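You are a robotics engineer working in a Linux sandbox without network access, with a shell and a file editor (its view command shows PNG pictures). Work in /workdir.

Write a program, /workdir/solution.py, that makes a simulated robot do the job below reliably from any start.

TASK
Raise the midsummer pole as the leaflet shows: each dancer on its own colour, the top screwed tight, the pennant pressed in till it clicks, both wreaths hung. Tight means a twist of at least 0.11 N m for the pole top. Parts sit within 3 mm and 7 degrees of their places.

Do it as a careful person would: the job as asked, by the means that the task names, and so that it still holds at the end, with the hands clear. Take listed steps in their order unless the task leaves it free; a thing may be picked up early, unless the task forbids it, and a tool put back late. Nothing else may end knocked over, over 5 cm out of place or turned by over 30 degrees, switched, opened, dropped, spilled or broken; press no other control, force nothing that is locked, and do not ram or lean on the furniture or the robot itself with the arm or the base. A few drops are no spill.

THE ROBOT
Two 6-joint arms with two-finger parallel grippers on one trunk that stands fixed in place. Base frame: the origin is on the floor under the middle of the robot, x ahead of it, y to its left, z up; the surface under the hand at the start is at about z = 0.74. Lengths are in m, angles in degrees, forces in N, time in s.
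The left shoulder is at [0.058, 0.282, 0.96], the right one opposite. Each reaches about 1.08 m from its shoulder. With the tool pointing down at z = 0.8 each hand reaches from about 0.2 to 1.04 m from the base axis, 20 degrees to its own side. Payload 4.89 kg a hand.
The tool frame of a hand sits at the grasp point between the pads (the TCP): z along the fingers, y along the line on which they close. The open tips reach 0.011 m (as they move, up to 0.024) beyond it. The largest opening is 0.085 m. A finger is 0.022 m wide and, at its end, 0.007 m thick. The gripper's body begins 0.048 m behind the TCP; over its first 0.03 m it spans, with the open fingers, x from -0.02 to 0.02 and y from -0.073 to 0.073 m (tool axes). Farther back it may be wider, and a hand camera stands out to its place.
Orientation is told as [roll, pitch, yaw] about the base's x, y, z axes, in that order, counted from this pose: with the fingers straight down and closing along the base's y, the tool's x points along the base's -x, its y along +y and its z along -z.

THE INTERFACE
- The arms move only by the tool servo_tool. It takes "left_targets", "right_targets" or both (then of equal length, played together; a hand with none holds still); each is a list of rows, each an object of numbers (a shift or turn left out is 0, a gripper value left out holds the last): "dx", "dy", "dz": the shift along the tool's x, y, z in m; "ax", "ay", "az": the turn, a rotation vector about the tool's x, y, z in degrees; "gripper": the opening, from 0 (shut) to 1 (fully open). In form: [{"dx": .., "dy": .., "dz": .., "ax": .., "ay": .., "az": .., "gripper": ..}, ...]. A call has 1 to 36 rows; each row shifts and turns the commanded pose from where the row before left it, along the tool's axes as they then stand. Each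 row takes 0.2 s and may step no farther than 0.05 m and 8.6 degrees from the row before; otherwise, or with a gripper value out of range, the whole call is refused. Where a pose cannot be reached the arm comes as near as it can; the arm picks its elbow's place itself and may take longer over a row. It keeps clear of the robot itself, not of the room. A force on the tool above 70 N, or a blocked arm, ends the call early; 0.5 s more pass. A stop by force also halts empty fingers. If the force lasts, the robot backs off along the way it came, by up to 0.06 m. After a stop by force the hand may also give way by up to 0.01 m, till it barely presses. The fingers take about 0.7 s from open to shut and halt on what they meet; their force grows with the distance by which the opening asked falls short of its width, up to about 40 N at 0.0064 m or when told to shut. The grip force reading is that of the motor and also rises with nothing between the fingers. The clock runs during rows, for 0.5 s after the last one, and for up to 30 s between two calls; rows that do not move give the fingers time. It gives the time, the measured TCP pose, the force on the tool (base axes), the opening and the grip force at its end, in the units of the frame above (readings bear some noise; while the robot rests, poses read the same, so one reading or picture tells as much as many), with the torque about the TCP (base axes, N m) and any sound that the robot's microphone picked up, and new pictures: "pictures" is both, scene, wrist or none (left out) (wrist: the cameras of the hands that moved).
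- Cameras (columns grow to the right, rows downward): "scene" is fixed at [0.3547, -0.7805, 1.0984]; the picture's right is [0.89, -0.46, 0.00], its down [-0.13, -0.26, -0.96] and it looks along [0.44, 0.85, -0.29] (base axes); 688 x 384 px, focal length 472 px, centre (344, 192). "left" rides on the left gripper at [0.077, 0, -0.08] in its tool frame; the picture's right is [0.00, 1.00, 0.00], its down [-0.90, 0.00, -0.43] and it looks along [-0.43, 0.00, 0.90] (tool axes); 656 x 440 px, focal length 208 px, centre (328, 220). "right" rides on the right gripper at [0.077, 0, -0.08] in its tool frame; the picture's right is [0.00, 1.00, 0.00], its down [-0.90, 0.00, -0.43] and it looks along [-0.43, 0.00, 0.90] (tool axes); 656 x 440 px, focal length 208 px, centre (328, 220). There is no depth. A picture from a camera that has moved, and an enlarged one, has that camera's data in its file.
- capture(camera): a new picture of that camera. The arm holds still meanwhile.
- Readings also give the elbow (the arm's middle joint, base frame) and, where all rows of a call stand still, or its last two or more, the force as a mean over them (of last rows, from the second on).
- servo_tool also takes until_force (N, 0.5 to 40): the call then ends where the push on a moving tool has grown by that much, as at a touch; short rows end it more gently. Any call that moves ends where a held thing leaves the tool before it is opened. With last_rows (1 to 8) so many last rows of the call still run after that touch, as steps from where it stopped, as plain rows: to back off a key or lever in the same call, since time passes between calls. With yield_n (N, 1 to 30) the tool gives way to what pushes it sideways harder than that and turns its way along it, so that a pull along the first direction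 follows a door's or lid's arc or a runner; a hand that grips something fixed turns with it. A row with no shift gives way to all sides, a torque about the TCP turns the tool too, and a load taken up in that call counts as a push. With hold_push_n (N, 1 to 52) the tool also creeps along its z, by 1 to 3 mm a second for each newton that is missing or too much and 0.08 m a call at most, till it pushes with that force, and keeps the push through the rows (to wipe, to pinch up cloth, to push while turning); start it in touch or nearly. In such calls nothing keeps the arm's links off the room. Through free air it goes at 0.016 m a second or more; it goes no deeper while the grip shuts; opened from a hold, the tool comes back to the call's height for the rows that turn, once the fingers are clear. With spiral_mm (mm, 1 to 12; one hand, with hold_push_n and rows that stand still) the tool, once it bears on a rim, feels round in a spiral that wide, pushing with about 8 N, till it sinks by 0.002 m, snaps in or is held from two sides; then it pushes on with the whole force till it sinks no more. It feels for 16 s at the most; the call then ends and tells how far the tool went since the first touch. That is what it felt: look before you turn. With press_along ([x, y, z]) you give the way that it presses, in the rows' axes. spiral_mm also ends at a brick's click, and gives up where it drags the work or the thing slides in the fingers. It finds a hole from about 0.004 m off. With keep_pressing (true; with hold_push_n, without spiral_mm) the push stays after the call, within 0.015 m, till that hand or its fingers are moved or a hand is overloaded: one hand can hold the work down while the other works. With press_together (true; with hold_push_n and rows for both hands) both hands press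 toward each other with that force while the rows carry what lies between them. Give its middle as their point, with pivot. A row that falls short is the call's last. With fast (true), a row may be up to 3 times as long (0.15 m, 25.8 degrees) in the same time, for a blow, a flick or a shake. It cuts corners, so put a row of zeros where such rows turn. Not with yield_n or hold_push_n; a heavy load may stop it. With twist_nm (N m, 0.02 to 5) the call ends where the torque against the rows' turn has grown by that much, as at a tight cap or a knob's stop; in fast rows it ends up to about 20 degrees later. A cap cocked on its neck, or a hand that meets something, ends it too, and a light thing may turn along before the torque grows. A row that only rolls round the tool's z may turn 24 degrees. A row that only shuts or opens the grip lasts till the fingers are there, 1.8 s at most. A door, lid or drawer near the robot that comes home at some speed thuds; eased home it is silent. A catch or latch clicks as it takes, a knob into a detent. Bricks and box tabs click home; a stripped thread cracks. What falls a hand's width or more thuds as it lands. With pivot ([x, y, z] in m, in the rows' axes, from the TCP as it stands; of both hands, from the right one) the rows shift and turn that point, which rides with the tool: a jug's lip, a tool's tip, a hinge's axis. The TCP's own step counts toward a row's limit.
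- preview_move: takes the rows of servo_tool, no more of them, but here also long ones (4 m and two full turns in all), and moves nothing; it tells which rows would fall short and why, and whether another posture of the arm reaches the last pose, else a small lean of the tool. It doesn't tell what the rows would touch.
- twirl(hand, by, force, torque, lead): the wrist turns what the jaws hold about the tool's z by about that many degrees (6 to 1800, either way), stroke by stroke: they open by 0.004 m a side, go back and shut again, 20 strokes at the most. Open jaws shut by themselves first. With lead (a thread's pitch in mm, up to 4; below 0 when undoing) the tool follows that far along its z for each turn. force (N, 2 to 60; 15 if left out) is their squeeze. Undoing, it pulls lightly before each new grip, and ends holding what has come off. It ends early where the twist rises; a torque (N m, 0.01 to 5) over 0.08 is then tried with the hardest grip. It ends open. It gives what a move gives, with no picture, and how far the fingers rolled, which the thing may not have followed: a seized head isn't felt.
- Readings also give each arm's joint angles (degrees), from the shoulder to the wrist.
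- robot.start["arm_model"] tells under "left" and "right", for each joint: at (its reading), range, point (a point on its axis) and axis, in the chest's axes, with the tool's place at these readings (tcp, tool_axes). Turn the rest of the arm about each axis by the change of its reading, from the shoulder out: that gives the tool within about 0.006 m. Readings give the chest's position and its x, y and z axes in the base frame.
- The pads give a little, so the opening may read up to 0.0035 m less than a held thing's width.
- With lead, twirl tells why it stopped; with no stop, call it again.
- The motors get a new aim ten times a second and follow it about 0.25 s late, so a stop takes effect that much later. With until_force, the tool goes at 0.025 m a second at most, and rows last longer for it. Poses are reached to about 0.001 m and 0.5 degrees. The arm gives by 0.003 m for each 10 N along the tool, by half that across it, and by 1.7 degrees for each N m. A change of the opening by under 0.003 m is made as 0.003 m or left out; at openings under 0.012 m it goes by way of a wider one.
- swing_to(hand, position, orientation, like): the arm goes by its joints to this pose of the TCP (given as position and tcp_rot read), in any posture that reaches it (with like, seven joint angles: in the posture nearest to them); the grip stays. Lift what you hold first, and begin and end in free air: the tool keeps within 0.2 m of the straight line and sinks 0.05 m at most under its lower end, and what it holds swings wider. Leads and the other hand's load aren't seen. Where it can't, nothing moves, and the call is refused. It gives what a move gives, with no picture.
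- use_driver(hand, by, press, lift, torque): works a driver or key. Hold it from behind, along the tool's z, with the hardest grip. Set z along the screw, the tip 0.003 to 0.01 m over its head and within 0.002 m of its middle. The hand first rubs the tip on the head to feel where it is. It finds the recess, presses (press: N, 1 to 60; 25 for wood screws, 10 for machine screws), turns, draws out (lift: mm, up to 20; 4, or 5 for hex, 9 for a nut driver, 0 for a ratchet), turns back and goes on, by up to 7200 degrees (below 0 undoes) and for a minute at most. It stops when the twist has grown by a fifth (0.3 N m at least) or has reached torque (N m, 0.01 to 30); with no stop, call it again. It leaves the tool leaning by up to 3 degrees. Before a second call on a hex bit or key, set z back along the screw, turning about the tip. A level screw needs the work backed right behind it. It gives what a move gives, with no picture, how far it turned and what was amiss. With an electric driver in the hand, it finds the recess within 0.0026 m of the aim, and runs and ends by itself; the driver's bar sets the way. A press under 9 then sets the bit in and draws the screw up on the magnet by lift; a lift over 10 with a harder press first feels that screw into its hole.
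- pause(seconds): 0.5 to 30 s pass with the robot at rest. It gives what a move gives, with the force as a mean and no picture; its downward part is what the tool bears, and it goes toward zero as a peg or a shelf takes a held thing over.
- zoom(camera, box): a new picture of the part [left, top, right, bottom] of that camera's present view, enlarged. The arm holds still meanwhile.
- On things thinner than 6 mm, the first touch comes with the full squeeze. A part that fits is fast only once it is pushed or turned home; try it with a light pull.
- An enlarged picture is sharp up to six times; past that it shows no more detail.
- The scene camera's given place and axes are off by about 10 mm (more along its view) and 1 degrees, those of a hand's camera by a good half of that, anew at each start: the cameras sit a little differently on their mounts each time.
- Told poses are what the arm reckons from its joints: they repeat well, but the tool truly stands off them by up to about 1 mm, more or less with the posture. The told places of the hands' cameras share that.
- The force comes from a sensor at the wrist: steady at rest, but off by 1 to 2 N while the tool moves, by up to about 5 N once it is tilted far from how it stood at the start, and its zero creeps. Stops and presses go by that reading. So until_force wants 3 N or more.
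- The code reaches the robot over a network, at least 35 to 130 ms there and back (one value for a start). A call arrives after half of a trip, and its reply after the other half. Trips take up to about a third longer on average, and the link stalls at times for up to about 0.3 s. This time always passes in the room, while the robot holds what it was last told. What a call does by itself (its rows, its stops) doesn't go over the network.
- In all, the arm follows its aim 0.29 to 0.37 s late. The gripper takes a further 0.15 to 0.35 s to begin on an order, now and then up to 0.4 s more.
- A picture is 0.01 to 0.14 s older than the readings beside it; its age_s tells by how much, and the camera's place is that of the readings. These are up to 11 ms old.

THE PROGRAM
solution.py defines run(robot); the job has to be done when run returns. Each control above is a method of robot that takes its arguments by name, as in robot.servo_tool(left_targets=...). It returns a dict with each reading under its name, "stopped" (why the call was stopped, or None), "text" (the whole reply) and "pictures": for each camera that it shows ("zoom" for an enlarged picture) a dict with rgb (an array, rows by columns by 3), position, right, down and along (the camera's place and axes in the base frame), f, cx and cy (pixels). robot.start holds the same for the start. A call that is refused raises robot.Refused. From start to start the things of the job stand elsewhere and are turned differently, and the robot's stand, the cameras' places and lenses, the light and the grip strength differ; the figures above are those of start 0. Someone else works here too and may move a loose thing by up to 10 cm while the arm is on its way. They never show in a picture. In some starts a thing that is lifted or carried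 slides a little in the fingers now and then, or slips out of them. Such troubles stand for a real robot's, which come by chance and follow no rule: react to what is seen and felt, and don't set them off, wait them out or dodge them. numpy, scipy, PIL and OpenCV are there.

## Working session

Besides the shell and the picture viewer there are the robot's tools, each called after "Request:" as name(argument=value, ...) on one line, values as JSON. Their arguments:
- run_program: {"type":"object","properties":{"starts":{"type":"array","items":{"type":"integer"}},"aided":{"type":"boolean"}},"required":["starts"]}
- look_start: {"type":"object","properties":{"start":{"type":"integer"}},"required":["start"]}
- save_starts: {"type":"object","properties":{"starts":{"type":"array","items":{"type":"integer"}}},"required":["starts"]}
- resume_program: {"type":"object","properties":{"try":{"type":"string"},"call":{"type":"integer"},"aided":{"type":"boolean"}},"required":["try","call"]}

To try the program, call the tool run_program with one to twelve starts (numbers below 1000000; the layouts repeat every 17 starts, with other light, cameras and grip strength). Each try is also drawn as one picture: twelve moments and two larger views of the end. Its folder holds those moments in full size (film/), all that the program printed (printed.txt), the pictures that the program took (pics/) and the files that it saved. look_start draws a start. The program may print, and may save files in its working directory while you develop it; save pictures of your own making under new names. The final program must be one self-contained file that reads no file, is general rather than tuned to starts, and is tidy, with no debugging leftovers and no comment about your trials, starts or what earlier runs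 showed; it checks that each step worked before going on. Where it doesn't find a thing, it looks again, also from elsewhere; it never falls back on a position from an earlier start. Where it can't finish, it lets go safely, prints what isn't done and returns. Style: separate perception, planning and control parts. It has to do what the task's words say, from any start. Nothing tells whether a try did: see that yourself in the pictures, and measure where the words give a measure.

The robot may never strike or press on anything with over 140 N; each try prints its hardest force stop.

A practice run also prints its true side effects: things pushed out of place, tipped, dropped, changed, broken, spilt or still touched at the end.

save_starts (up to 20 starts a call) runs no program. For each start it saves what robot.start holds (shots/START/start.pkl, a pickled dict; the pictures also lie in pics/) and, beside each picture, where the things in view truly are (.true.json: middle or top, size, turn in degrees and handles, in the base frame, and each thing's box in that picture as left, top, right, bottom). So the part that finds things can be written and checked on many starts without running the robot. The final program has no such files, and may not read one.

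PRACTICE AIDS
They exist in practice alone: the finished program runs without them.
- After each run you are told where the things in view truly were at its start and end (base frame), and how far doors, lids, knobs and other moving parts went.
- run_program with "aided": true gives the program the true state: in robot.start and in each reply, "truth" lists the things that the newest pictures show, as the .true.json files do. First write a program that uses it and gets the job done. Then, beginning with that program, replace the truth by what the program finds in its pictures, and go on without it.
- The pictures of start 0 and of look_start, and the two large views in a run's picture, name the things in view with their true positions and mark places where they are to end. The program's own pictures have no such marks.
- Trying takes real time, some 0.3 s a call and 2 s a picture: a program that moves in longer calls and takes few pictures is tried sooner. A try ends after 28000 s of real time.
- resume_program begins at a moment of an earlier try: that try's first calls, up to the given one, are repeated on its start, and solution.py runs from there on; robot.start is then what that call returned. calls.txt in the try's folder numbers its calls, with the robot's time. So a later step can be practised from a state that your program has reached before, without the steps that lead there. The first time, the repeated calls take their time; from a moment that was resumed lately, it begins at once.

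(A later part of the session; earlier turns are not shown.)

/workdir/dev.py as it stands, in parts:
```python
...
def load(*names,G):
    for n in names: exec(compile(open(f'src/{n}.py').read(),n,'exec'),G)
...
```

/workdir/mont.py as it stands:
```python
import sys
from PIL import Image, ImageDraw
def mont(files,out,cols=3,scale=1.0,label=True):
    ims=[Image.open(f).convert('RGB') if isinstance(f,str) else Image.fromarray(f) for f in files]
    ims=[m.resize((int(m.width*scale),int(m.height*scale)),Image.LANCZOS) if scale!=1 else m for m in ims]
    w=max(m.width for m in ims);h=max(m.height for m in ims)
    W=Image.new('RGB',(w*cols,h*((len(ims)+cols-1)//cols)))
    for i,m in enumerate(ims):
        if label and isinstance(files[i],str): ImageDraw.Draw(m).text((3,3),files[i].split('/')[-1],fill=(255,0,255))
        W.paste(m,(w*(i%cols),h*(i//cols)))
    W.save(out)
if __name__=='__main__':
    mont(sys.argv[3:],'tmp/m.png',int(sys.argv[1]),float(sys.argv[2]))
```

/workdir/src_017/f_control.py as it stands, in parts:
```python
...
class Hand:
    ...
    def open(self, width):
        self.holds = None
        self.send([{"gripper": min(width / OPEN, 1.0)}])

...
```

```bash
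cd /workdir; cat src/f_control.py dev_tail.py vf.py build.sh
```

```text
# =============================================================================
# CONTROL: moving and gripping
# =============================================================================
STRIDE, SWING = 0.04, 8.0       # the most that one row shifts and turns in free air


class Mishap(Exception):
    """A step did not go as it should."""


def eased(way, pace):
    """Poses, one for each row, that follow a line of poses and start and stop gently."""
    steps = [max(moved / STRIDE, turning / SWING) / pace + 1e-9 for moved, turning in map(gap, way, way[1:])]
    marks = np.r_[0, np.cumsum(steps)]
    if marks[-1] < 0.05:
        return way[-1:]
    count = int(np.ceil(marks[-1])) + 3
    speeds = np.minimum(1, (np.minimum(np.arange(count), np.arange(count)[::-1]) + 0.5) / 3)
    along = np.interp(np.cumsum(speeds) / speeds.sum() * marks[-1], marks, np.arange(len(way)))
    indices = np.minimum(along.astype(int), len(way) - 2)
    return [between(way[index], way[index + 1], at - index) for index, at in zip(indices, along)]


class Hand:
    """An arm with its gripper."""

    def __init__(self, robot, side, readings):
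        self.robot, self.side = robot, side
        self.readings = readings            # the robot's last reply, shared by both hands
        self.aim = self.tool                # the commanded pose
        self.holds, self.held = None, None  # the name of the lifted part, and its pose in the tool's frame
        self.way_out = None                 # while the fingers are round a thing: how wide to open, how far to back

    def read(self, name):
        return np.array(self.readings[f"{self.side}_{name}"], float)

    @property
    def tool(self):
        rot = Rotation.from_euler("xyz", self.read("tcp_rot"), degrees=True).as_matrix()
        return pose(self.read("position"), rot @ DOWN)

    @property
    def opening(self):
        return float(self.read("opening"))

    @property
    def roll(self):
        """The last joint's angle, counted about the tool's z."""
        return -SIDES[self.side] * float(self.read("joint angles")[-1])

    def heard(self, *sounds):
        lines = [line for line in self.readings["text"].split("\n") if line.startswith("heard")]
        return any(sound in line for sound in sounds for line in lines)

    def send(self, rows, **options):
        """Plays the rows; tells whether the robot stopped before their end."""
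        self.readings.update(self.robot.servo_tool(**{self.side + "_targets": rows}, **options))
        stopped = bool(self.readings["stopped"])
        if stopped and self.holds and not options:
            self.readings.update(self.robot.pause(seconds=1.5))
        if stopped or "hold_push_n" in options:
            self.aim = self.tool
        if self.holds and self.opening < 0.002:
            name, self.holds, self.way_out = self.holds, None, None
            raise Mishap(f"the {name} slipped out of the fingers")
        return stopped

    def play(self, poses, **options):
        """Takes the tool through the poses, one in each row; tells whether it was stopped."""
        for first in range(0, len(poses), 36):
            rows = []
            for there in poses[first:first + 36]:
                step, self.aim = inverse(self.aim) @ there, there
                values = np.r_[step[:3, 3], turn_vector(step[:3, :3])]
                rows.append(dict(zip(("dx", "dy", "dz", "ax", "ay", "az"), map(float, values))))
            if self.send(rows, **options):
                return True
        return False

    def follow(self, legs, pace=1.0):
        """Moves through free air along legs, each a list of poses, and comes to rest."""
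        poses = [self.aim]
        for leg in legs:
            poses += eased(poses[-1:] + leg, pace)
        goal = poses[-1]
        stopped = self.play(poses[1:] + [goal] * 2)
        distance, angle = gap(self.tool, goal)
        if stopped or distance > 0.008 or angle > 5:
            self.aim = self.tool
            raise Mishap(f"the {self.side} arm was held up")
        if distance > 0.001 or angle > 0.8:
            self.aim = self.tool
            self.play([goal] * 2)

    def move(self, goal, pace=0.5):
        self.follow([[goal]], pace)

    def trim(self, goal):
        """Moves to a near pose, and takes out what the arm falls short of it."""
        self.move(goal, 0.25)
        for _ in range(3):
            distance, angle = gap(self.tool, goal)
            if 0.0004 < distance < 0.008 or 0.3 < angle < 5:
                self.play([goal @ inverse(self.tool) @ self.aim] * 2)

    def feel(self, shift, force, step=0.004):
        """Moves straight on till something pushes back with that force; tells whether it did."""
        count = int(norm(shift) / step) + 1
        poses = [shifted(self.aim, shift * (index + 1) / count) for index in range(count)]
        return self.play(poses, until_force=force)

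    def rest(self):
        self.play([self.aim] * 2)

    def pressing(self, way, force):
        return dict(hold_push_n=force, press_along=[float(value) for value in way @ self.aim[:3, :3]])

    def spiral(self, way):
        """Feels round for the hole on whose rim the held part bears."""
        self.play([self.aim] * 2, spiral_mm=3.5, **self.pressing(way, 8))

    def waggle(self, way, centre, angle):
        """Turns the held part about its way in, pressing lightly, so that a square tenon may find its hole."""
        self.play([turned(self.aim, turn(way, angle * share), centre) for share in (0, 0, 1 / 3, 2 / 3, 1, 1, 1)],
                  **self.pressing(way, 5))

    def open(self, width):
        self.holds = None
        self.send([{"gripper": min(width / OPEN, 1.0)}])

    def shut(self):
        self.send([{"gripper": 0.0}])

    def let_go(self):
        """Opens the fingers, and draws them back from what they are round."""
        (width, back), self.way_out = self.way_out, None
        self.open(width)
        self.move(backed(self.aim, back), 0.3)

    def roll_by(self, angle, step, **options):
        """Rolls the tool about its z; tells whether it was stopped."""
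        count = int(abs(angle) / step) + 1
        return self.play([self.aim @ pose(rot=turn(Z, angle * (index + 1) / count)) for index in range(count)], **options)


# ---- development only
import pickle as _pickle, time as _time, traceback as _tb, os as _os
_T = []; _LOG = []; _DEPTH = [0]; _NOW = [0.0]; _LAST = [None]
def _note(*a): _T.append('%4d %6.1f ' % (len(_LOG), _NOW[0]) + '  ' * _DEPTH[0] + ' '.join(str(x) for x in a))
def _v(v, k=1, d=1): return '[' + ' '.join('%.*f' % (d, x * k) for x in np.ravel(v)) + ']'
def _show(a):
    if isinstance(a, str): return a
    if isinstance(a, Hand): return a.side
    if isinstance(a, Carry): return 'carry(%.1f %s w%.0f c%.1f tilt%.0f sp%.0f goal%s)' % (a.cost, a.side, a.grip.width * 1e3, a.grip.cost, angle_between(a.grip.tool[:3, 2], -Z), a.spare * 1e3, _v(a.goal[:3, 3], 1e3, 0))
    if isinstance(a, np.ndarray) and a.shape == (4, 4): return _v(a[:3, 3], 1e3)
    if isinstance(a, np.ndarray) and a.shape == (3,): return _v(a, 1e3)
    if isinstance(a, (int, float, bool, np.bool_)): return '%.4g' % a
    return ''
class _Rec:
    def __init__(self, robot):
        self._r = robot; self.start = robot.start; self.Refused = robot.Refused; _LOG.append(('start', {}, robot.start))
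    def __getattr__(self, name):
        def call(**k):
            out = getattr(self._r, name)(**k)
            slim = dict(out); slim['pictures'] = {c: {q: w for q, w in p.items() if q != 'rgb'} for c, p in out.get('pictures', {}).items()}
            _LOG.append((name, k, slim)); _NOW[0] = out.get('time', _NOW[0])
            odd = [l[:200] for l in out['text'].split('\n') if name == 'servo_tool' and l and not l.startswith(('left_', 'right_', 'time', 'chest', 'left joints', 'right joints', 'stops so', 'hardest'))]
            odd = [l for l in odd if 'as much as was asked' not in l]
            if odd: _note('!!', odd)
            return out
        return call
def _wrap(cls, name, after=None):
    f = getattr(cls, name)
    def g(self, *a, **k):
        if not after: _note(name, *[_show(x) for x in a])
        _DEPTH[0] += 1
        try: out = f(self, *a, **k)
        except Mishap as e:
            if not getattr(e, 'said', 0): _note('MISHAP', e); e.said = 1; _SAID.append('%d:%s' % (len(_LOG), e))
            raise
        finally: _DEPTH[0] -= 1
        if after: _note(name, *[_show(x) for x in a], '->', _show(out), after(self, a, out))
        return out
    setattr(cls, name, g)
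_SAID = []
def _hs(h, a, out): return 'at%s F%s M%s w%.1f' % (_v(h.tool[:3, 3], 1e3), _v(h.read('wrist_force')), _v(h.read('moment'), 1, 2), h.opening * 1e3)
for _n, _f in list(vars(Job).items()):
    if callable(_f) and _n not in ('__init__', 'seating', 'left_to_do', 'advance', 'bring_foot', 'carry_out', 'reach_in', 'note_seated', 'feel_in', 'look_at', 'look_at_parent', 'look_at_foot', 'look_in_hand', 'travel'): _wrap(Job, _n)
_wrap(Job, 'travel', lambda s, a, o: 'lean %.0f roll %.0f' % (angle_between(a[0].tool[:3, 2], -Z), a[0].roll))
for _n in ('feel', 'shut', 'rest', 'spiral', 'waggle'): _wrap(Hand, _n, _hs)
_wrap(Hand, 'roll_by', lambda h, a, o: 'roll %.0f ' % h.roll + _hs(h, a, o))
_wrap(Hand, 'trim', lambda h, a, o: 'err%s %.1f' % (_v(h.tool[:3, 3] - a[0][:3, 3], 1e3), gap(h.tool, a[0])[1]))
_FITS = []
def _fitnote(tag, name, frame, r, ax=np.eye(3)):
    _note('~', tag, name, 'sup %.2f sc %.2f' % (r.support, r.score), 'at', _v(r.frame[:3, 3], 1e3), 'd', _v((r.frame[:3, 3] - frame[:3, 3]) @ ax, 1e3), _v(turn_vector(r.frame[:3, :3] @ frame[:3, :3].T) @ ax))
_fit_part, _find, _calibrate, _pih = fit_part, find, calibrate, pose_in_hand; _QUIET = [0]
def fit_part(views, name, frame, spread, reaches=COARSE[1:], axes=np.eye(3), pivot=None):
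    r = _fit_part(views, name, frame, spread, reaches, axes, pivot)
    if not _QUIET[0]:
        _fitnote({KEYED: 'keyed', ON_LEVEL: 'level', IN_SEAT: 'seat', SLID: 'slid', ANYHOW: 'any'}.get(tuple(spread), 'firm'), name, frame, r, axes)
        if len(views) == 1: _FITS.append(dict(call=len(_LOG) - 1, name=name, frame=frame, out=r.frame, camera=views[0].camera, tool=views[0].tool, spread=tuple(spread), axes=axes, pivot=pivot, sup=r.support, score=r.score,
            screens=[(next((n for n, p in PARTS.items() if p.model is m), None), f) for m, f in views[0].screens]))
    return r
def find(views, scene, name, *a, **k):
    _QUIET[0] += 1
    try: r = _find(views, scene, name, *a, **k)
    finally: _QUIET[0] -= 1
    if len(views) > 1 or not r: _note('~ find', name, r and 'sup %.2f sc %.2f at %s yaw %.0f zz %.2f' % (r.support, r.score, _v(apply(r.frame, PARTS[name].model.centre), 1e3), heading(r.frame[:3, 0]), r.frame[2, 2]))
    return r
def pose_in_hand(view, name, frame, touch):
    _QUIET[0] += 1
    try: r = _pih(view, name, frame, touch)
    finally: _QUIET[0] -= 1
    _fitnote('hand', name, frame, r, view.tool[:3, :3])
    _FITS.append(dict(call=len(_LOG) - 1, name=name, frame=frame, out=r.frame, spread=FIRM, axes=view.tool[:3, :3], pivot=apply(frame, touch), screens=[]))
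    return r
def calibrate(s, foot):
    m, f, miss = _calibrate(s, foot); d = inverse(CAMERA) @ m
    _note('~ mount', _v(d[:3, 3], 1e3, 2), _v(turn_vector(d[:3, :3]), 1, 2), 'foot', _v(f[:3, 3], 1e3), 'n', len(s), 'miss %.2f' % (miss * 1e3))
    return m, f, miss
_run = run; _JOBS = []; _init = Job.__init__
def _keep(self, robot): _JOBS.append(self); _init(self, robot)
Job.__init__ = _keep
def run(robot):
    t0 = _time.process_time()
    try: _run(_Rec(robot))
    except Exception: _note(_tb.format_exc()); print(_tb.format_exc()[-500:])
    finally:
        if _SAID: print('at', [x.split(':')[0] for x in _SAID])
        print('sim %.0f cpu %.0f calls %d' % (_NOW[0], _time.process_time() - t0, len(_LOG)))
        open('trace.txt', 'w').write('\n'.join(_T) + '\n')
        _pickle.dump(dict(log=_LOG, fits=_FITS, colours={s: e.table_colour for s, e in _JOBS[-1].eyes.items()}, mounts={s: e.mount for s, e in _JOBS[-1].eyes.items()}, frames=_JOBS[-1].scene.frames), open('log.pkl', 'wb'))
MOST_MISHAPS = 2
# offline access to the fits of a run:  vf.py RUN call[:index] ...
import sys,glob,pickle,numpy as np,cv2
from PIL import Image
from mont import mont
np.set_printoptions(precision=2,suppress=True,linewidth=160)
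G=globals()
for _n in 'a_geometry b_mesh c_parts c2_table d_vision d2_sight e_plan'.split(): exec(compile(open(f'/workdir/src/{_n}.py').read(),_n,'exec'),G)
from dev import overlay
class Run:
    def __init__(s,name):
        s.dir=glob.glob(f'/workdir/runs/{name}*')[0] if '_' not in name else f'/workdir/runs/{name}'; s.name=name
        vars(s).update(pickle.load(open(s.dir+'/log.pkl','rb'))); s.files={}
        fs=sorted(glob.glob(s.dir+'/pics/*.png'),key=lambda f:int(f.split('/')[-1].split('_')[0])); fs=[f for f in fs if not f.split('/')[-1].startswith('000_')]
        cs=[i for i,e in enumerate(s.log) if e[0] in('zoom','capture')]; s.files=dict(zip(cs[::-1],fs[::-1]))
    def state(s,call):
        return next(e[2] for e in s.log[call::-1] if 'left_opening' in e[2])
    def view(s,call):
        name,k,out=s.log[call]; side=k['camera']; pic=dict(list(out['pictures'].values())[0]); pic['rgb']=np.array(Image.open(s.files[call]).convert('RGB'))
        st=s.state(call); tool=pose(st[side+'_position'],Rotation.from_euler('xyz',st[side+'_tcp_rot'],degrees=True).as_matrix()@DOWN)
        v=View(pic,tool@s.mounts[side],s.colours[side]); v.tool=tool; v.side=side; v.in_hand=[(fingers_model(st[side+'_opening']),tool)]; v.screens=v.in_hand; v.raw=pic['rgb']
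        return v
    def of(s,f):
        v=s.view(f['call']); v.screens=v.in_hand+[(PARTS[n].model,T) for n,T in f['screens'] if n]; return v
    def at(s,call): return [f for f in s.fits if f['call']==call]
def show(v,name,frame,reach=None,gamma=.6):
    keep=v.rgb; v.rgb=np.clip(keep,0,9)**gamma; v2=v.blurred
    img=overlay(G,v,[(PARTS[name].model,frame)],1,None,None); v.rgb=keep
    if reach:
        _,e,_,me=match(v,PARTS[name].model,frame,reach)
        for u in e[me>0]: cv2.circle(img,(int(u[0]),int(u[1])),1,(0,255,255),-1)
    return img
if __name__=='__main__':
    ims=[]
    for a in sys.argv[1:]:
        if 'start' in a: R=Run(a); continue
        c,_,i=a.partition(':'); fs=R.at(int(c)-1)      # numbers as in trace.txt
        if not fs: ims.append(R.view(int(c)-1).raw); continue
        f=fs[int(i or 0)]; ims.append(show(R.of(f),f['name'],f['out'],.001))
    mont(ims,'/workdir/tmp/m.png',2 if len(ims)<5 else 3,1 if len(ims)<5 else .75)
#!/bin/bash
# build.sh [dev]: concatenates the sources into solution.py
cd /workdir
cat src/a_geometry.py src/b_mesh.py src/c_parts.py src/c2_table.py src/d_vision.py src/d2_sight.py src/e_plan.py src/f_control.py src/g_job.py > solution.py
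[ "$1" = dev ] && cat dev_tail.py >> solution.py
python -c "import solution" && (python -m pyflakes solution.py 2>/dev/null | head; true)
```

```bash
cd /workdir; ls runs | tail -12; grep -n "fit_in\|MISHAP\|set_aside\|slide_foot\|tighten\|press_" runs/017_start2/trace.txt; sed -n '/^ 19[0-9] /,/^ 23[0-9] /p' runs/017_start2/trace.txt | cut -c1-200 | head -60
```

```text
015_start0
015_start1
015_start3
015_start5
016_start0
016_start2
016_start4
016_start6
017_start0
017_start2
017_start4
017_start6
61:  47  135.9 slide_foot carry(0.3 left w70 c0.0 tilt0 sp16 goal[740 -30 740])
68:  59  196.5 fit_in purple dancer carry(0.1 left w23 c0.0 tilt0 sp16 goal[724 19 762])
86:  81  232.7 fit_in yellow dancer carry(0.1 left w23 c0.0 tilt0 sp16 goal[784 -62 762])
104: 105  271.7 fit_in blue dancer carry(0.1 left w23 c0.0 tilt0 sp16 goal[724 -81 762])
122: 126  311.5 fit_in red dancer carry(0.4 left w23 c0.0 tilt0 sp16 goal[687 -31 762])
132: 136  337.6       MISHAP the red dancer slipped out of the fingers
144: 153  364.6 fit_in white dancer carry(1.1 left w23 c0.7 tilt15 sp16 goal[783 1 762])
162: 177  413.1 fit_in red dancer carry(3.4 left w23 c3.0 tilt45 sp16 goal[687 -31 762])
182: 201  455.5 set_aside top carry(5.8 left w26 c2.0 tilt106 sp16 goal[713 180 755])
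195: 216  496.3 set_aside right wreath carry(5.8 left w14 c4.8 tilt67 sp16 goal[744 264 748])
201: 222  511.3     MISHAP the fingers missed the right wreath
 190  440.5     ~ hand red dancer sup 0.91 sc 0.78 at [686.3 -31.0 786.1] d [-0.2 0.1 0.2] [-0.1 0.1 0.1]
 191  440.5     ~ level foot sup 0.57 sc 0.93 at [741.0 -30.8 740.2] d [1.6 -0.2 -0.0] [0.1 0.0 -1.1]
 195  446.6     trim [674.2 -22.2 802.8] ->  err[0.5 0.2 -0.2] 0.2
 196  448.1     feel [-0.1 0.0 -17.0] 4 0.002 -> 1 at[674.9 -22.2 799.5] F[0.3 0.7 1.6] M[-0.06 0.05 -0.07] w22.9
 197  450.9       !! ['the left tool went since the first touch: [-0.0004, 0.0001, -0.0101]', 'stopped in row 2 (left hand): it sank and bears again, or is held from two sides; the commanded pose is n
 197  450.9     spiral [-3.6 2.6 -1000.0] ->  at[674.1 -21.9 789.2] F[-0.2 0.7 1.4] M[-0.07 0.03 -0.08] w22.9
 200  455.5   ~ level foot sup 0.43 sc 0.81 at [741.1 -30.2 740.2] d [0.1 0.7 -0.0] [0.0 -0.0 0.8]
 201  455.5   ~ seat red dancer sup 0.79 sc 0.92 at [686.0 -28.6 762.3] d [-2.2 1.6 -0.1] [-0.3 -0.4 -0.0]
 201  455.5 set_aside top carry(5.8 left w26 c2.0 tilt106 sp16 goal[713 180 755])
 201  455.5   grasp left top carry(5.8 left w26 c2.0 tilt106 sp16 goal[713 180 755])
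 202  470.9     travel left [639.3 64.9 820.2] ->  lean 12 roll -22
 204  472.2     ~ level top sup 0.92 sc 0.81 at [641.4 63.9 754.7] d [0.9 -1.0 -0.0] [0.1 0.0 1.3]
 206  477.9     feel [10.4 0.5 -48.9] 5 -> 0 at[650.9 64.5 772.1] F[0.5 0.3 0.4] M[-0.02 0.08 -0.01] w41.4
 207  480.0     shut ->  at[650.8 64.5 772.1] F[0.4 0.7 0.4] M[-0.07 0.06 -0.02] w25.9
 207  480.0   lift left top 
 208  482.3     feel [0.0 0.0 30.0] 12 -> 0 at[650.9 64.5 802.0] F[0.2 0.4 -0.2] M[-0.04 0.03 -0.05] w25.9
 208  482.3   set_down left  [712.8 179.6 754.7]
 210  488.1     travel left [722.0 179.7 796.3] ->  lean 12 roll -10
 211  488.1     ~ hand top sup 0.88 sc 0.66 at [713.1 179.7 778.3] d [0.0 0.1 0.1] [-0.0 0.1 -0.2]
 213  492.2     feel [-0.0 -0.0 -14.0] 3 0.002 -> 1 at[722.6 180.0 771.8] F[0.1 0.7 0.9] M[-0.08 -0.02 -0.02] w25.9
 216  496.3     ~ level top sup 0.83 sc 0.87 at [712.0 175.9 754.7] d [-0.8 -3.7 -0.0] [-0.1 0.0 -0.7]
 216  496.3 set_aside right wreath carry(5.8 left w14 c4.8 tilt67 sp16 goal[744 264 748])
 216  496.3   grasp left right wreath carry(5.8 left w14 c4.8 tilt67 sp16 goal[744 264 748])
 217  503.6     travel left [777.6 303.2 813.0] ->  lean 28 roll -20
 219  504.9     ~ level right wreath sup 0.99 sc 0.92 at [798.7 333.6 746.5] d [0.4 0.3 0.0] [-0.0 -0.0 0.0]
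 221  509.8     feel [22.1 8.0 -44.2] 5 -> 0 at[799.3 311.7 770.4] F[0.0 -0.2 1.2] M[0.03 0.08 0.02] w30.0
 222  511.3     shut ->  at[799.6 311.4 774.8] F[-1.4 0.4 9.0] M[-0.06 0.07 -0.04] w0.0
 222  511.3     MISHAP the fingers missed the right wreath
 222  511.3 empty_hands
 227  523.2 travel left [550.0 420.0 1120.0] ->  lean 10 roll 17
```

```bash
cd /workdir; sed -n '/^ 12[0-9] /,/^ 14[0-9] /p' runs/017_start2/trace.txt | cut -c1-200 | head -40
```

```text
 120  302.0     ~ level foot sup 1.00 sc 0.97 at [740.5 -30.6 740.3] d [-0.2 0.3 0.1] [0.0 0.0 0.1]
 121  304.6     trim [724.4 -81.1 806.8] ->  err[-0.1 0.2 0.1] 0.2
 122  307.0     feel [-0.0 0.0 -17.0] 4 0.002 -> 1 at[724.0 -80.8 794.0] F[0.2 0.2 1.0] M[-0.02 0.02 -0.01] w22.6
 125  311.5   ~ level foot sup 0.92 sc 0.96 at [740.5 -30.8 740.3] d [-0.0 -0.1 -0.0] [-0.1 0.0 0.0]
 126  311.5   ~ seat blue dancer sup 0.99 sc 0.93 at [724.0 -81.2 762.3] d [-0.5 0.2 0.0] [0.0 0.1 0.0]
 126  311.5 fit_in red dancer carry(0.4 left w23 c0.0 tilt0 sp16 goal[687 -31 762])
 126  311.5   grasp left red dancer carry(0.4 left w23 c0.0 tilt0 sp16 goal[687 -31 762])
 128  318.9     travel left [916.5 301.6 830.6] ->  lean 0 roll 1
 130  320.0     ~ level red dancer sup 0.98 sc 0.97 at [917.0 301.7 740.4] d [0.4 0.1 0.0] [-0.0 0.0 0.0]
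 132  325.3     feel [-0.0 -0.0 -58.5] 5 -> 0 at[917.5 302.0 771.5] F[0.4 0.1 0.4] M[-0.02 0.05 -0.01] w39.2
 133  326.6     shut ->  at[917.5 302.0 771.4] F[0.4 0.1 0.6] M[0.00 0.04 -0.01] w23.7
 133  326.6   lift left red dancer 
 134  329.0     feel [0.0 0.0 30.0] 12 -> 0 at[916.6 302.2 801.6] F[0.4 0.7 -0.3] M[-0.09 0.04 -0.01] w23.7
 134  329.0   insert left  [687.5 -31.2 794.1]
 135  335.5       !! ['stopped in row 28 (left hand): the held thing left the tool; the commanded pose is now the measured one']
 136  337.6       MISHAP the red dancer slipped out of the fingers
 136  337.6 empty_hands
 136  337.6 take_stock
 136  337.6   survey 
 139  346.6     travel right [700.0 -330.0 1100.0] ->  lean 16 roll -4
 143  351.5     travel right [700.0 -70.0 1100.0] ->  lean 16 roll 19
```

```bash
cd /workdir; python vf.py 017_start2 219 204 216 190; python - <<'E'
import pickle
L=pickle.load(open('/workdir/runs/017_start2/log.pkl','rb'))['log']
for i in (220,221,222): print(L[i][0],str(L[i][1])[:100]); print(L[i][2]['text'][:600])
E
```

```text
servo_tool {'left_targets': [{'dx': -2.220446049250313e-16, 'dy': 6.938893903907228e-18, 'dz': 0.00384615384615
time: 509.8
left_position: [0.7993, 0.3117, 0.7704]
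left_tcp_rot: [0.1, -27.9, 20.0]
left_wrist_force: [0.0, -0.2, 1.2]
left_moment: [0.03, 0.08, 0.02]
left_opening: 0.03
left_gripper_force: 0.0
left_joint angles: [1.2, 46.6, 0.0, 96.1, 169.0, 99.8, 18.9]
left_elbow: [0.3691, 0.4071, 1.2519]
right_position: [0.5498, -0.4199, 1.1198]
right_tcp_rot: [-0.1, -10.1, -0.2]
right_wrist_force: [1.2, -0.5, 0.6]
right_moment: [0.08, 0.18, 0.02]
right_opening: 0.0851
right_gripper_force: 0.0
right_joint angles: [-17.4, -8.3, 0.0, 104.1, 105.4, 87.1, -16.9]
right_elbow: [0.003, -0.395, 1.381]
left joints 
servo_tool {'left_targets': [{'gripper': 0.0}]}
time: 511.3
left_position: [0.7996, 0.3114, 0.7748]
left_tcp_rot: [0.0, -28.2, 20.0]
left_wrist_force: [-1.4, 0.4, 9.0]
left_mean force: [-0.62, -0.05, 5.12]
left_moment: [-0.06, 0.07, -0.04]
left_opening: 0.0
left_gripper_force: 21.0
left_joint angles: [1.2, 46.2, 0.0, 96.2, 168.9, 99.8, 18.9]
left_elbow: [0.3671, 0.406, 1.2541]
right_position: [0.5496, -0.42, 1.1198]
right_tcp_rot: [-0.1, -10.1, -0.2]
right_wrist_force: [1.0, -0.5, 0.2]
right_mean force: [1.16, -0.38, 0.6]
right_moment: [0.08, 0.15, 0.02]
right_opening: 0.0851
right_gripper_force: 0.1
right_joint angles: [-17.4, -8.3, 0.0, 1
servo_tool {'left_targets': [{'gripper': 0.3470588235294117}]}
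time: 513.3
left_position: [0.7996, 0.3116, 0.7742]
left_tcp_rot: [0.0, -28.2, 20.0]
left_wrist_force: [-0.1, 0.1, 0.8]
left_mean force: [-0.05, 0.32, 1.45]
left_moment: [0.0, 0.03, -0.01]
left_opening: 0.03
left_gripper_force: 0.1
left_joint angles: [1.2, 46.3, 0.0, 96.2, 169.1, 99.9, 18.9]
left_elbow: [0.3671, 0.406, 1.2541]
right_position: [0.5498, -0.4199, 1.1198]
right_tcp_rot: [-0.1, -10.0, -0.2]
right_wrist_force: [1.1, -0.5, 0.8]
right_mean force: [1.14, -0.43, 0.59]
right_moment: [0.09, 0.17, 0.02]
right_opening: 0.0851
right_gripper_force: 0.0
right_joint angles: [-17.4, -8.3, 0.0, 1
```

View /workdir/tmp/m.png

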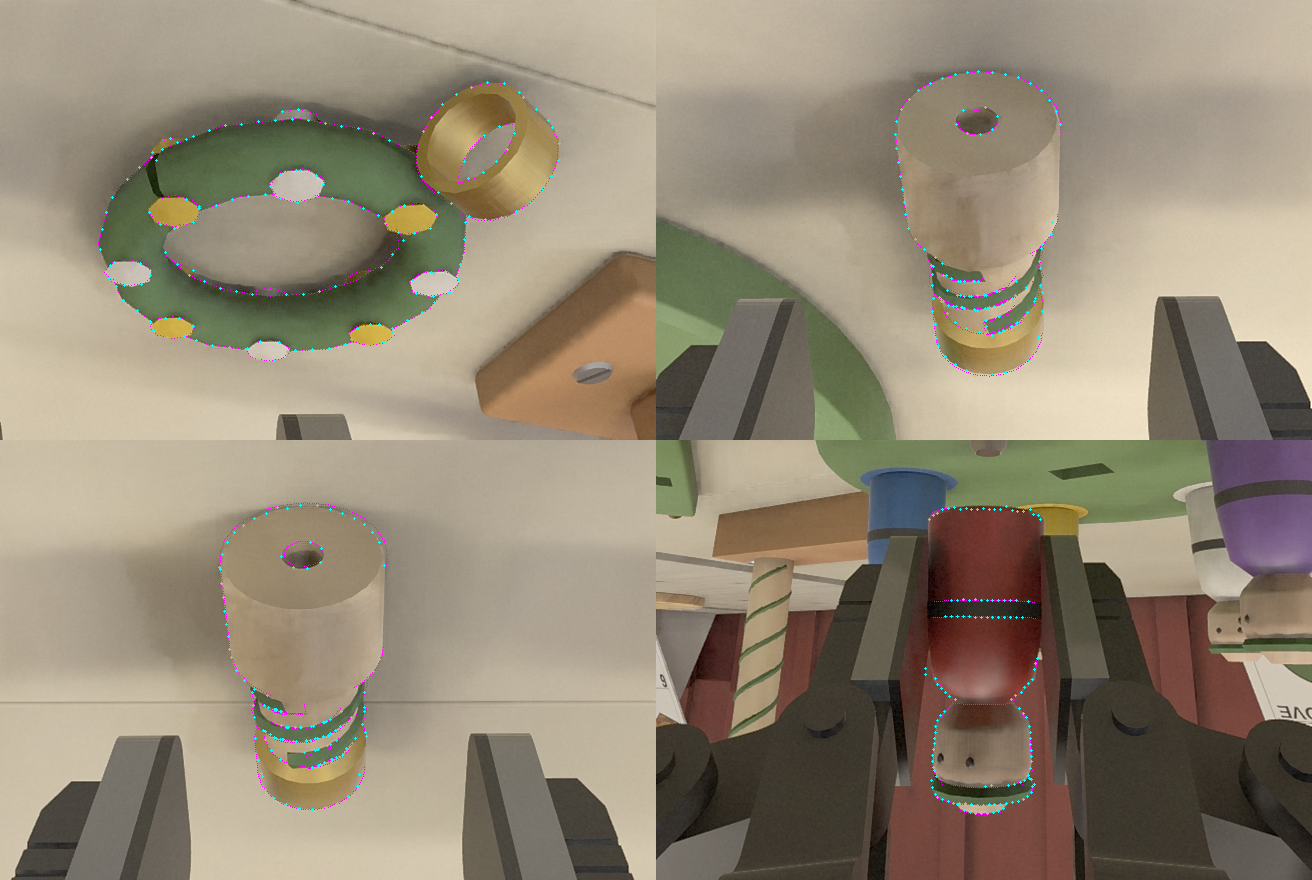

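```bash
cd /workdir; cat mock.py; cat truth.py | head -30
```

```text
# crude offline stand-in for the robot: catches logic errors only
import sys,os,pickle,time,numpy as np,cv2
import solution as S
from solution import *
class Refused(Exception): pass
def truth(s):
    F=pickle.load(open(f'/workdir/tmp/found{s}.pkl','rb')); out={}
    for k,v in F.items():
        if k=='wreath': out['left wreath'],out['right wreath']=sorted(v,key=lambda f:-f[1,3])
        else: out[{'bar':'crossbar','pen':'pennant'}.get(k,k+' dancer' if k in COLOURS else k)]=v[0]
    return out
class Mock:
    Refused=Refused
    def __init__(s,layout,events=()):
        s.F=truth(layout); s.t=0; s.events=list(events); s.rng=np.random.default_rng(layout)
        s.T={h:pose((.655,.29*k,1.014),DOWN) for h,k in SIDES.items()}; s.w={h:.085 for h in SIDES}; s.held={h:None for h in SIDES}
        s.M={h:CAMERA@pose(s.rng.normal(0,.003,3),turn(s.rng.normal(0,.3,3))) for h in SIDES}; s.roll={h:0 for h in SIDES}
        s.fitted=[]; s.screwed=0; s.push=0; s.text=''; s.lifts={}
        s.start=s.reply(None); s.start['pictures']={h:s.pic(h) for h in SIDES}
    def reply(s,stopped):
        r=dict(stopped=stopped,text=s.text,time=s.t,pictures={}); s.text=''
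        for h in SIDES:
            T=s.T[h]; r[h+'_position']=list(np.round(T[:3,3],4)); r[h+'_tcp_rot']=list(np.round(Rotation.from_matrix(T[:3,:3]@DOWN.T).as_euler('xyz',degrees=True),1))
            r[h+'_opening']=s.w[h]; r[h+'_wrist_force']=[0,0,s.push]; r[h+'_moment']=[0,0,min(.3,max(0,s.screwed-1300)*.007) if s.held[h] and s.held[h][0]=='top' else 0]
            r[h+'_joint angles']=[0]*6+[-SIDES[h]*s.roll[h]]
        return r
    def scene(s):
        sc=Scene(); sc.frames=s.F; return sc
    def pic(s,h,box=None):
        W,H,f,c=656,440,208.,np.array([328.,220.])
        if box is not None: z=W/(box[2]-box[0]); f*=z; c=(c-box[:2])*z
        C=s.T[h]@s.M[h]; img=np.zeros((H*2,W*2,3),np.float32); img[:]=1; polys=[]
        for m,T in [(PARTS[n].model,T) for n,T in s.F.items()]+[(fingers_model(s.w[h]),s.T[h])]:
            P=apply(inverse(C)@T,m.points); u=(f*P[:,:2]/np.maximum(P[:,2:],1e-3)+c)*2-.5
            ok=(((apply(inverse(T),C[:3,3])-m.middles)*m.normals).sum(1)>0)&(P[m.faces,2].min(1)>.005)&(np.abs(u[m.faces]).max((1,2))<3e4)
            col=paint_colours(m.paints)*(.9+.15*(m.normals@T[2,:3]))[:,None]
            if m is PARTS['foot'].model: col[m.paints==PAINT['hidden']]=paint_colours(PAINT['wood'])
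            big=m is PARTS['foot'].model or any(m is p.model for p in FIXTURES.values())
            d=np.linalg.norm(P[m.faces].mean(1),axis=1)
            if big: d=10-np.arange(len(d))*1e-5+(m is PARTS['leaflet'].model)
            polys+=[(d[i],np.int32(u[m.faces[i]]*16),col[i]) for i in np.flatnonzero(ok)]
        for d,p,col in sorted(polys,key=lambda q:-q[0]): cv2.fillConvexPoly(img,p,tuple(map(float,col)),cv2.LINE_8,4)
        img=cv2.resize(img,(W,H),interpolation=cv2.INTER_AREA)*[180,168,145]+s.rng.normal(0,1.5,(H,W,3))
        return dict(rgb=np.clip(img,0,255).astype(np.uint8),f=f,cx=c[0],cy=c[1])
    def capture(s,camera): return dict(text='',pictures={camera:s.pic(camera)})
    def zoom(s,camera,box): return dict(text='',pictures={'zoom':s.pic(camera,np.array(box))})
    def pause(s,seconds): s.t+=seconds; return s.reply(None)
    def drop(s,n):
        p=PARTS[n]; rs=p.fallen or p.laid; c=apply(s.F[n],p.model.centre)
        s.F[n]=pose((c[0]+s.rng.normal(0,.015),c[1]+s.rng.normal(0,.015),.74),turn(Z,s.rng.uniform(0,360)))@rs[s.rng.integers(len(rs))]
    def servo_tool(s,until_force=None,twist_nm=None,hold_push_n=None,spiral_mm=None,press_along=None,**k):
        (key,rows),=k.items(); h=key.split('_')[0]; assert 1<=len(rows)<=36; stopped=None
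        for r in rows:
            d=np.array([r.get(q,0) for q in('dx','dy','dz')]); a=np.array([r.get(q,0) for q in('ax','ay','az')])
            if norm(d)>.05 or norm(a)>(24 if norm(a[:2])<1e-6 and norm(d)<1e-9 else 8.6): raise Refused(str(r))
            new=s.T[h]@pose(d,turn(a)); s.t+=.2; H=s.held[h]
            if H and H[0] not in s.fitted and H[0]!='foot':
                n=H[0]; f=new@H[1]; p=PARTS[n]
                if apply(f,p.model.points)[:,2].min()<.7395 and until_force: stopped='touch'; break
                if p.parent in s.F and (p.parent in s.fitted or p.parent=='foot'):
                    seats,way=s.scene().seats(n); off=f[:3,3]-seats[0][:3,3]
                    if norm(np.cross(off,way))<.003 and -.0005<off@way-(-.001 if n=='pennant' else 0) and n not in WREATHS:
                        if until_force: stopped='touch'; s.T[h]=shifted(new,-way*(off@way+.001*(n=='pennant'))); s.F[n]=s.T[h]@H[1]; break
                        if n=='pennant' and d[2]>0:
                            s.push+=3.3
                            if s.push>15: s.text='heard: snap'
                            s.T[h]=new; s.held[h]=(n,inverse(new)@s.F[n]); continue
                if s.events and s.events[0][1]==n and f[2,3]-s.lifts[n]>.04 and s.events[0][0]!='move':
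                    e=s.events.pop(0)[0]
                    if e=='drop': s.drop(n); s.held[h]=H=None; s.w[h]=0; stopped='left'; break
                    s.held[h]=H=(n,pose((.002,0,.003),turn(Y,6))@H[1])
            s.T[h]=new
            j=joints_for(h,new); s.roll[h]=j[5] if j is not None else s.roll[h]+a[2]
            if s.events and s.events[0][0]=='move' and norm(new[:3,3]-s.F[s.events[0][1]][:3,3])<.15:
                n=s.events.pop(0)[1]; s.F[n]=shifted(s.F[n],[-.03,.05,0])
            if H:
                n=H[0]
                if n=='foot' or n=='pole' and n in s.fitted:
                    ch=new@H[1]@inverse(s.F[n])
                    for q in ['foot']+s.fitted: s.F[q]=ch@s.F[q]
                elif n=='top' and n in s.fitted:
                    s.screwed+=a[2]; s.F[n]=shifted(s.scene().seats(n)[0][0],-Z*THREAD_START*min(1,s.screwed/1300))
                    if twist_nm and s.screwed>1308: stopped='twist'; break
                else: s.F[n]=new@H[1]
            if 'gripper' in r:
                w=r['gripper']*.085; s.t+=.6; s.push=0
                if w>s.w[h]:
                    if H and H[0] in ORDER and H[0] not in s.fitted and PARTS[H[0]].parent in s.fitted+['foot']:
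                        seat=PARTS[H[0]].nearest(s.F[H[0]],s.scene().seats(H[0])[0][0]); g=gap(seat,s.F[H[0]])
                        if g[0]<.005: s.fitted.append(H[0]); s.F[H[0]]=shifted(seat,-.003*Z*(H[0] in WREATHS)); print(H[0][:6],'%.1f/%.1f'%(g[0]*1e3,g[1]),end=' ',flush=True)
                    s.held[h]=None; s.w[h]=w
                else:
                    s.w[h]=w
                    if w==0:
                        c=[(gap(f@turn4@g.tool,new)[0]+gap(f@turn4@g.tool,new)[1]/5000,n,g) for n,f0 in s.F.items() if norm(f0[:3,3]-new[:3,3])<.25 for f in [PARTS[n].squared(f0)] for turn4 in [np.eye(4)] for g in PARTS[n].grips+PARTS[n].spare_grips+POLE_HOLDS*(n=='pole')]
                        e,n,g=min(c,key=lambda q:q[0])
                        if e<.012: s.held[h]=(n,inverse(new)@s.F[n]); s.w[h]=g.width; s.lifts[n]=s.F[n][2,3]
        s.t+=.5
        return s.reply(stopped)
if __name__=='__main__':
    ev=[tuple(a.replace('_',' ').split(':')) for a in sys.argv[2:]]
    os.makedirs(f'tmp/mock{sys.argv[1]}',exist_ok=True); m=Mock(int(sys.argv[1]),ev); os.chdir(f'tmp/mock{sys.argv[1]}')
    S.run(m); print('fitted',len(m.fitted),'screwed %.0f'%m.screwed)
import json,glob,pickle
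def things(s):
    out={}
    for c in ('scene','left','right'):
        for t in json.load(open(f'shots/{s}/pics/000_{c}.true.json'))['things']:
            out[(t['name'],tuple(t['centre']))]=t
    return list(out.values())
if __name__=='__main__':
    for s in range(17):
        d=pickle.load(open(f'shots/{s}/start.pkl','rb'))
        print('==',s,d['left_position'],d['right_position'],d['chest position'],d['pictures']['scene']['position'],d['pictures']['scene']['f'],d['pictures']['left']['f'])
        for t in sorted(things(s),key=lambda t:t['name']):
            print('  ',t['name'],t['centre'],t['size'],t['yaw'],t['tilt'],t['foot_top_z'], {k:v for k,v in t.items() if k not in ('name','centre','size','yaw','tilt','foot_top_z','box')} or '')
```

```bash
cd /workdir; n=$(grep -n "tighten" runs/017_start4/trace.txt | head -1 | cut -d: -f1); tail -n +$n runs/017_start4/trace.txt | grep -v "travel\|survey" | cut -c1-150 | head -150
```

```text
 287  624.8 tighten
 287  624.8   grasp left pole carry(0.5 left w20 c0.0 tilt70 sp16 goal[780 -41 745])
 293  639.9     ~ level foot sup 0.97 sc 0.97 at [779.8 -41.6 740.4] d [-0.7 -0.4 -0.1] [0.1 0.1 -0.0]
 294  639.9     ~ keyed pole sup 0.69 sc 0.80 at [779.1 -41.6 744.9] d [0.1 0.3 0.0] [-0.1 -0.1 -0.0]
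 296  645.6     feel [42.9 -28.7 -18.7] 5 -> 0 at[769.5 -35.4 863.7] F[1.8 5.1 6.5] M[0.20 0.80 -0.74] w36.7
 297  647.0     shut ->  at[769.4 -35.4 863.7] F[2.0 5.0 6.7] M[0.21 0.84 -0.76] w20.7
 301  655.9   ~ seat top sup 0.88 sc 0.84 at [779.5 -42.3 928.0] d [1.1 0.6 0.0] [0.1 0.1 0.0]
 305  662.1   trim [779.5 -42.4 1020.6] ->  err[-0.7 0.0 0.2] 0.3
 306  666.0   feel [0.1 0.0 -64.0] 5 -> 0 at[778.7 -42.2 956.6] F[0.2 0.3 0.1] M[-0.05 0.03 0.00] w33.5
 306  666.0   screw_down right [779.6 -42.4 956.6] [-1.3 -0.5 1000.0] 0.0339
 307  667.4     shut ->  at[778.7 -42.4 956.6] F[0.4 0.0 0.3] M[-0.07 0.02 0.00] w26.1
 308  675.7     roll_by 310 10 -> 0 roll 150 at[779.0 -42.4 955.4] F[-0.2 -2.1 2.6] M[-0.03 0.02 0.01] w26.1
 310  681.3     roll_by -310.3 22 -> 0 roll -161 at[779.2 -42.0 954.4] F[0.4 0.1 0.1] M[-0.01 0.06 0.00] w33.9
 315  687.9     trim [779.6 -42.4 955.5] ->  err[0.1 -0.1 -0.7] 0.3
 316  689.2     shut ->  at[779.7 -42.5 954.8] F[0.0 0.5 -0.2] M[-0.14 -0.01 0.01] w25.7
 317  698.0     roll_by 310.3 10 -> 0 roll 150 at[779.8 -41.8 953.6] F[-0.1 -0.1 2.5] M[-0.01 0.02 0.02] w25.7
 319  703.6     roll_by -310.2 22 -> 0 roll -160 at[780.1 -42.0 952.6] F[0.1 0.2 0.0] M[-0.04 0.03 -0.01] w33.5
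 324  710.1     trim [779.6 -42.4 954.4] ->  err[0.3 0.4 0.5] 0.5
 325  711.5     shut ->  at[779.9 -42.0 954.9] F[0.2 -0.2 0.1] M[-0.05 0.04 -0.01] w25.4
 326  721.3     roll_by 309.8 10 -> 0 roll 150 at[779.7 -41.6 953.7] F[0.3 0.1 4.7] M[-0.03 0.08 0.01] w24.2
 328  726.8     roll_by -310.3 22 -> 0 roll -160 at[779.8 -41.7 952.2] F[0.2 0.1 -0.2] M[-0.04 0.02 0.00] w34.3
 333  733.4     trim [779.6 -42.4 953.4] ->  err[-0.0 0.2 -0.2] 0.2
 334  734.9     shut ->  at[779.9 -41.8 953.9] F[0.5 -0.8 0.4] M[0.06 0.02 -0.01] w24.2
 335  744.5     roll_by 310.4 10 -> 0 roll 150 at[779.7 -41.5 953.4] F[0.3 -0.1 4.4] M[-0.02 0.09 0.02] w24.2
 337  749.6     roll_by -310.3 22 -> 0 roll -160 at[779.9 -41.5 952.0] F[0.3 0.3 -0.3] M[-0.05 0.05 0.01] w34.3
 342  756.1     trim [779.6 -42.4 952.9] ->  err[0.6 -0.1 -0.4] 0.0
 343  757.7     shut ->  at[780.1 -42.4 952.6] F[-0.2 0.5 0.0] M[0.02 0.01 0.02] w24.2
 344  762.6       !! ['stopped in row 22 (right hand): the torque grew by the amount asked; the commanded pose is now the measured one']
 344  762.6     roll_by 310.2 10 -> 1 roll 35 at[779.8 -42.3 952.0] F[-0.1 0.0 0.4] M[-0.01 0.04 -0.08] w24.2
 344  762.6     nip_up right [-1.3 -0.5 1000.0] 0.01
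 345  764.0       roll_by 5 2.5 -> 0 roll 40 at[779.8 -42.2 952.0] F[0.3 -0.1 0.0] M[-0.01 0.07 0.06] w24.2
 346  765.4       roll_by 5 2.5 -> 0 roll 44 at[779.8 -42.2 952.0] F[0.5 -0.2 0.0] M[0.02 0.09 0.13] w24.2
 347  766.7       roll_by 5 2.5 -> 0 roll 49 at[779.8 -42.2 952.0] F[0.0 -0.2 -0.2] M[0.02 0.02 0.16] w24.2
 348  768.1       roll_by 5 2.5 -> 0 roll 54 at[779.8 -42.1 952.0] F[1.1 0.0 -0.2] M[-0.01 0.04 0.20] w24.2
 349  769.4       roll_by 5 2.5 -> 0 roll 59 at[779.5 -42.2 952.0] F[0.0 -0.2 0.2] M[0.00 0.10 0.23] w24.2
 350  770.8       roll_by 5 2.5 -> 0 roll 64 at[779.4 -42.1 952.0] F[0.0 0.1 0.0] M[-0.03 0.03 0.28] w24.2
 358  787.3   ~ level foot sup 0.98 sc 0.97 at [780.1 -41.6 740.4] d [0.3 0.1 -0.0] [0.0 0.0 -0.0]
 359  787.3   ~ seat crossbar sup 0.95 sc 0.95 at [779.9 -41.5 912.3] d [-0.2 0.5 -0.0] [0.1 -0.1 -2.8]
 360  787.3   ~ seat top sup 0.81 sc 0.92 at [780.2 -41.7 924.3] d [1.5 1.2 -0.0] [-0.3 -0.3 0.0]
 360  787.3 fit_in pennant carry(2.6 right w6 c0.0 tilt0 sp16 goal[780 -42 964])
 360  787.3   grasp right pennant carry(2.6 right w6 c0.0 tilt0 sp16 goal[780 -42 964])
 363  795.0     ~ level pennant sup 1.00 sc 0.93 at [809.5 -259.5 746.3] d [0.4 -0.0 0.0] [-0.0 -0.0 0.1]
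 365  800.2     feel [-1.9 -0.3 -54.0] 5 -> 0 at[811.5 -259.0 792.9] F[0.4 -0.2 -0.3] M[0.02 0.06 0.00] w22.2
 366  801.8     shut ->  at[811.6 -259.0 793.0] F[0.7 -0.1 -0.1] M[0.01 0.07 -0.01] w5.9
 366  801.8   lift right pennant 
 367  804.1     feel [0.0 0.0 31.0] 12 -> 0 at[811.8 -259.1 824.2] F[0.4 -0.1 -0.4] M[0.01 0.05 0.00] w5.9
 367  804.1   insert right  [780.0 -41.5 1011.4]
 370  812.1     ~ hand pennant sup 1.00 sc 0.44 at [780.0 -41.1 1004.0] d [-0.7 0.2 0.0] [-0.0 -0.0 -0.0]
 371  812.1     ~ level foot sup 0.99 sc 0.96 at [780.2 -41.9 740.3] d [0.0 -0.3 -0.0] [-0.1 -0.0 -0.0]
 373  814.8     ~ hand pennant sup 1.00 sc 0.40 at [780.4 -41.4 992.6] d [-0.0 0.0 0.1] [-0.0 0.0 0.1]
 374  814.8     ~ seat top sup 0.84 sc 0.91 at [780.0 -41.8 924.3] d [-0.2 0.1 0.0] [0.3 0.2 0.0]
 376  819.0     trim [780.2 -42.2 1028.8] ->  err[-0.3 -0.1 0.0] 0.3
 377  821.6     feel [-0.0 0.0 -16.0] 4 0.002 -> 1 at[780.2 -42.1 1016.7] F[0.6 0.2 0.7] M[-0.07 0.08 -0.01] w5.9
 377  821.6   press_home right 30
 391  839.2   ~ seat pennant sup 0.82 sc 0.90 at [780.2 -41.5 963.9] d [0.1 0.3 0.0] [0.1 -0.0 0.3]
 391  839.2 press_pennant
 393  843.4   ~ seat top sup 0.83 sc 0.96 at [779.9 -41.6 924.3] d [-0.1 0.2 0.0] [0.0 -0.2 -0.0]
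 394  845.3   shut ->  at[780.3 -41.4 1100.5] F[0.6 0.3 -0.1] M[-0.06 0.11 -0.02] w0.0
 398  851.5   trim [779.4 -41.8 1061.2] ->  err[0.8 -0.5 -0.2] 0.4
 399  853.3   feel [-0.0 -0.0 -14.0] 4 0.002 -> 1 at[779.4 -41.8 1056.4] F[0.6 0.4 1.4] M[-0.04 0.08 0.01] w0.0
 399  853.3   press_home right 34
 404  859.1     !! ['heard: snap']
 407  864.6 fit_in left wreath carry(0.2 left w56 c0.0 tilt86 sp16 goal[784 31 883])
 407  864.6   grasp left left wreath carry(0.2 left w56 c0.0 tilt86 sp16 goal[784 31 883])
 413  878.1     ~ level left wreath sup 0.96 sc 0.94 at [821.5 150.5 747.9] d [0.2 -0.0 -0.0] [0.0 0.1 0.1]
 415  883.1     feel [-0.2 0.0 -50.0] 5 -> 0 at[821.8 150.7 763.7] F[0.5 0.6 1.0] M[-0.08 0.03 0.03] w72.5
 416  885.1     shut ->  at[821.8 150.5 763.8] F[0.3 0.3 0.4] M[-0.03 0.00 0.02] w56.2
 416  885.1   lift left left wreath 
 417  887.4     feel [0.0 0.0 30.0] 12 -> 0 at[822.0 150.5 793.8] F[0.8 0.0 0.0] M[0.01 0.07 0.02] w56.2
 417  887.4   insert left  [768.8 31.5 883.6]
 419  893.7     ~ hand left wreath sup 0.96 sc 0.67 at [787.2 72.0 883.5] d [-0.1 -0.1 0.5] [-0.4 0.2 0.1]
 420  893.7     ~ level foot sup 1.00 sc nan at [780.2 -42.3 740.3] d [0.0 -0.4 0.0] [0.0 -0.0 -0.0]
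 423  897.4     ~ hand left wreath sup 0.97 sc 0.67 at [786.6 60.7 883.1] d [-0.2 0.0 0.2] [-0.1 0.0 -0.1]
 424  897.4     ~ seat crossbar sup 0.86 sc 0.69 at [780.4 -42.2 912.3] d [0.5 -0.5 -0.0] [0.1 0.1 0.3]
 428  903.6     trim [768.3 50.7 883.9] ->  err[-0.0 0.0 0.1] 0.3
 429  906.4     feel [-1.0 -19.4 -0.1] 4 0.002 -> 0 at[766.9 31.6 882.8] F[3.0 5.8 6.8] M[0.00 0.98 -0.86] w56.2
 430  908.3   !! ['the left forearm leant on something, up to 4 N']
 431  909.5   !! ['the left forearm leant on something, up to 5 N']
 433  912.3   ~ any left wreath sup 0.96 sc 0.66 at [783.0 30.3 878.9] d [-1.0 0.1 -0.8] [-0.4 0.2 0.1]
 433  912.3 fit_in right wreath carry(2.0 right w56 c1.0 tilt76 sp16 goal[777 -114 882])
 433  912.3   grasp right right wreath carry(2.0 right w56 c1.0 tilt76 sp16 goal[777 -114 882])
 438  928.5     ~ level right wreath sup 0.98 sc 0.87 at [676.6 8.2 746.5] d [0.0 0.1 0.0] [-0.0 0.0 0.1]
 440  933.5     feel [8.7 -0.6 -49.2] 5 -> 0 at[676.0 8.7 763.9] F[-0.5 0.6 0.4] M[-0.08 -0.06 -0.02] w72.5
 441  935.5     shut ->  at[676.0 8.6 764.0] F[-0.4 0.7 0.2] M[-0.09 -0.06 -0.02] w56.2
 441  935.5   lift right right wreath 
 442  937.8     feel [0.0 0.0 30.0] 12 -> 0 at[676.9 8.3 793.5] F[-0.8 0.3 -0.4] M[-0.04 -0.13 -0.02] w56.2
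 442  937.8   insert right  [760.1 -113.4 883.5]
 446  949.0     ~ hand right wreath sup 0.97 sc 0.68 at [775.0 -156.1 881.5] d [0.1 -0.3 -0.0] [0.5 -0.0 -0.1]
 447  949.0     ~ level foot sup 0.94 sc 0.94 at [778.7 -41.9 740.3] d [-1.5 -0.0 -0.0] [-0.1 0.0 0.0]
 449  951.6     ~ hand right wreath sup 0.97 sc 0.68 at [774.2 -144.4 881.7] d [0.0 -0.0 -0.0] [0.1 -0.0 0.1]
 450  951.6     ~ seat crossbar sup 0.93 sc 0.79 at [780.0 -41.2 912.3] d [1.0 0.8 -0.0] [-0.2 -0.0 0.1]
 454  957.7     trim [758.2 -132.2 884.1] ->  err[0.1 0.1 -0.0] 0.4
 455  960.5     feel [0.9 19.4 0.0] 4 0.002 -> 0 at[758.7 -113.0 884.4] F[-6.1 1.4 0.1] M[-0.03 -0.25 -0.15] w56.2
 459  966.5   ~ any right wreath sup 0.97 sc 0.78 at [777.0 -113.3 878.7] d [0.5 0.0 -0.5] [-0.3 -1.8 -0.4]
 459  966.5 empty_hands
 459  966.5 take_stock
 474  989.7   forget_moved 
 474  989.7     ~ find foot sup 0.62 sc 0.85 at [780.3 -41.8 756.4] yaw 90 zz 1.00
 474  989.7   seek   
 474  989.7 empty_hands
```

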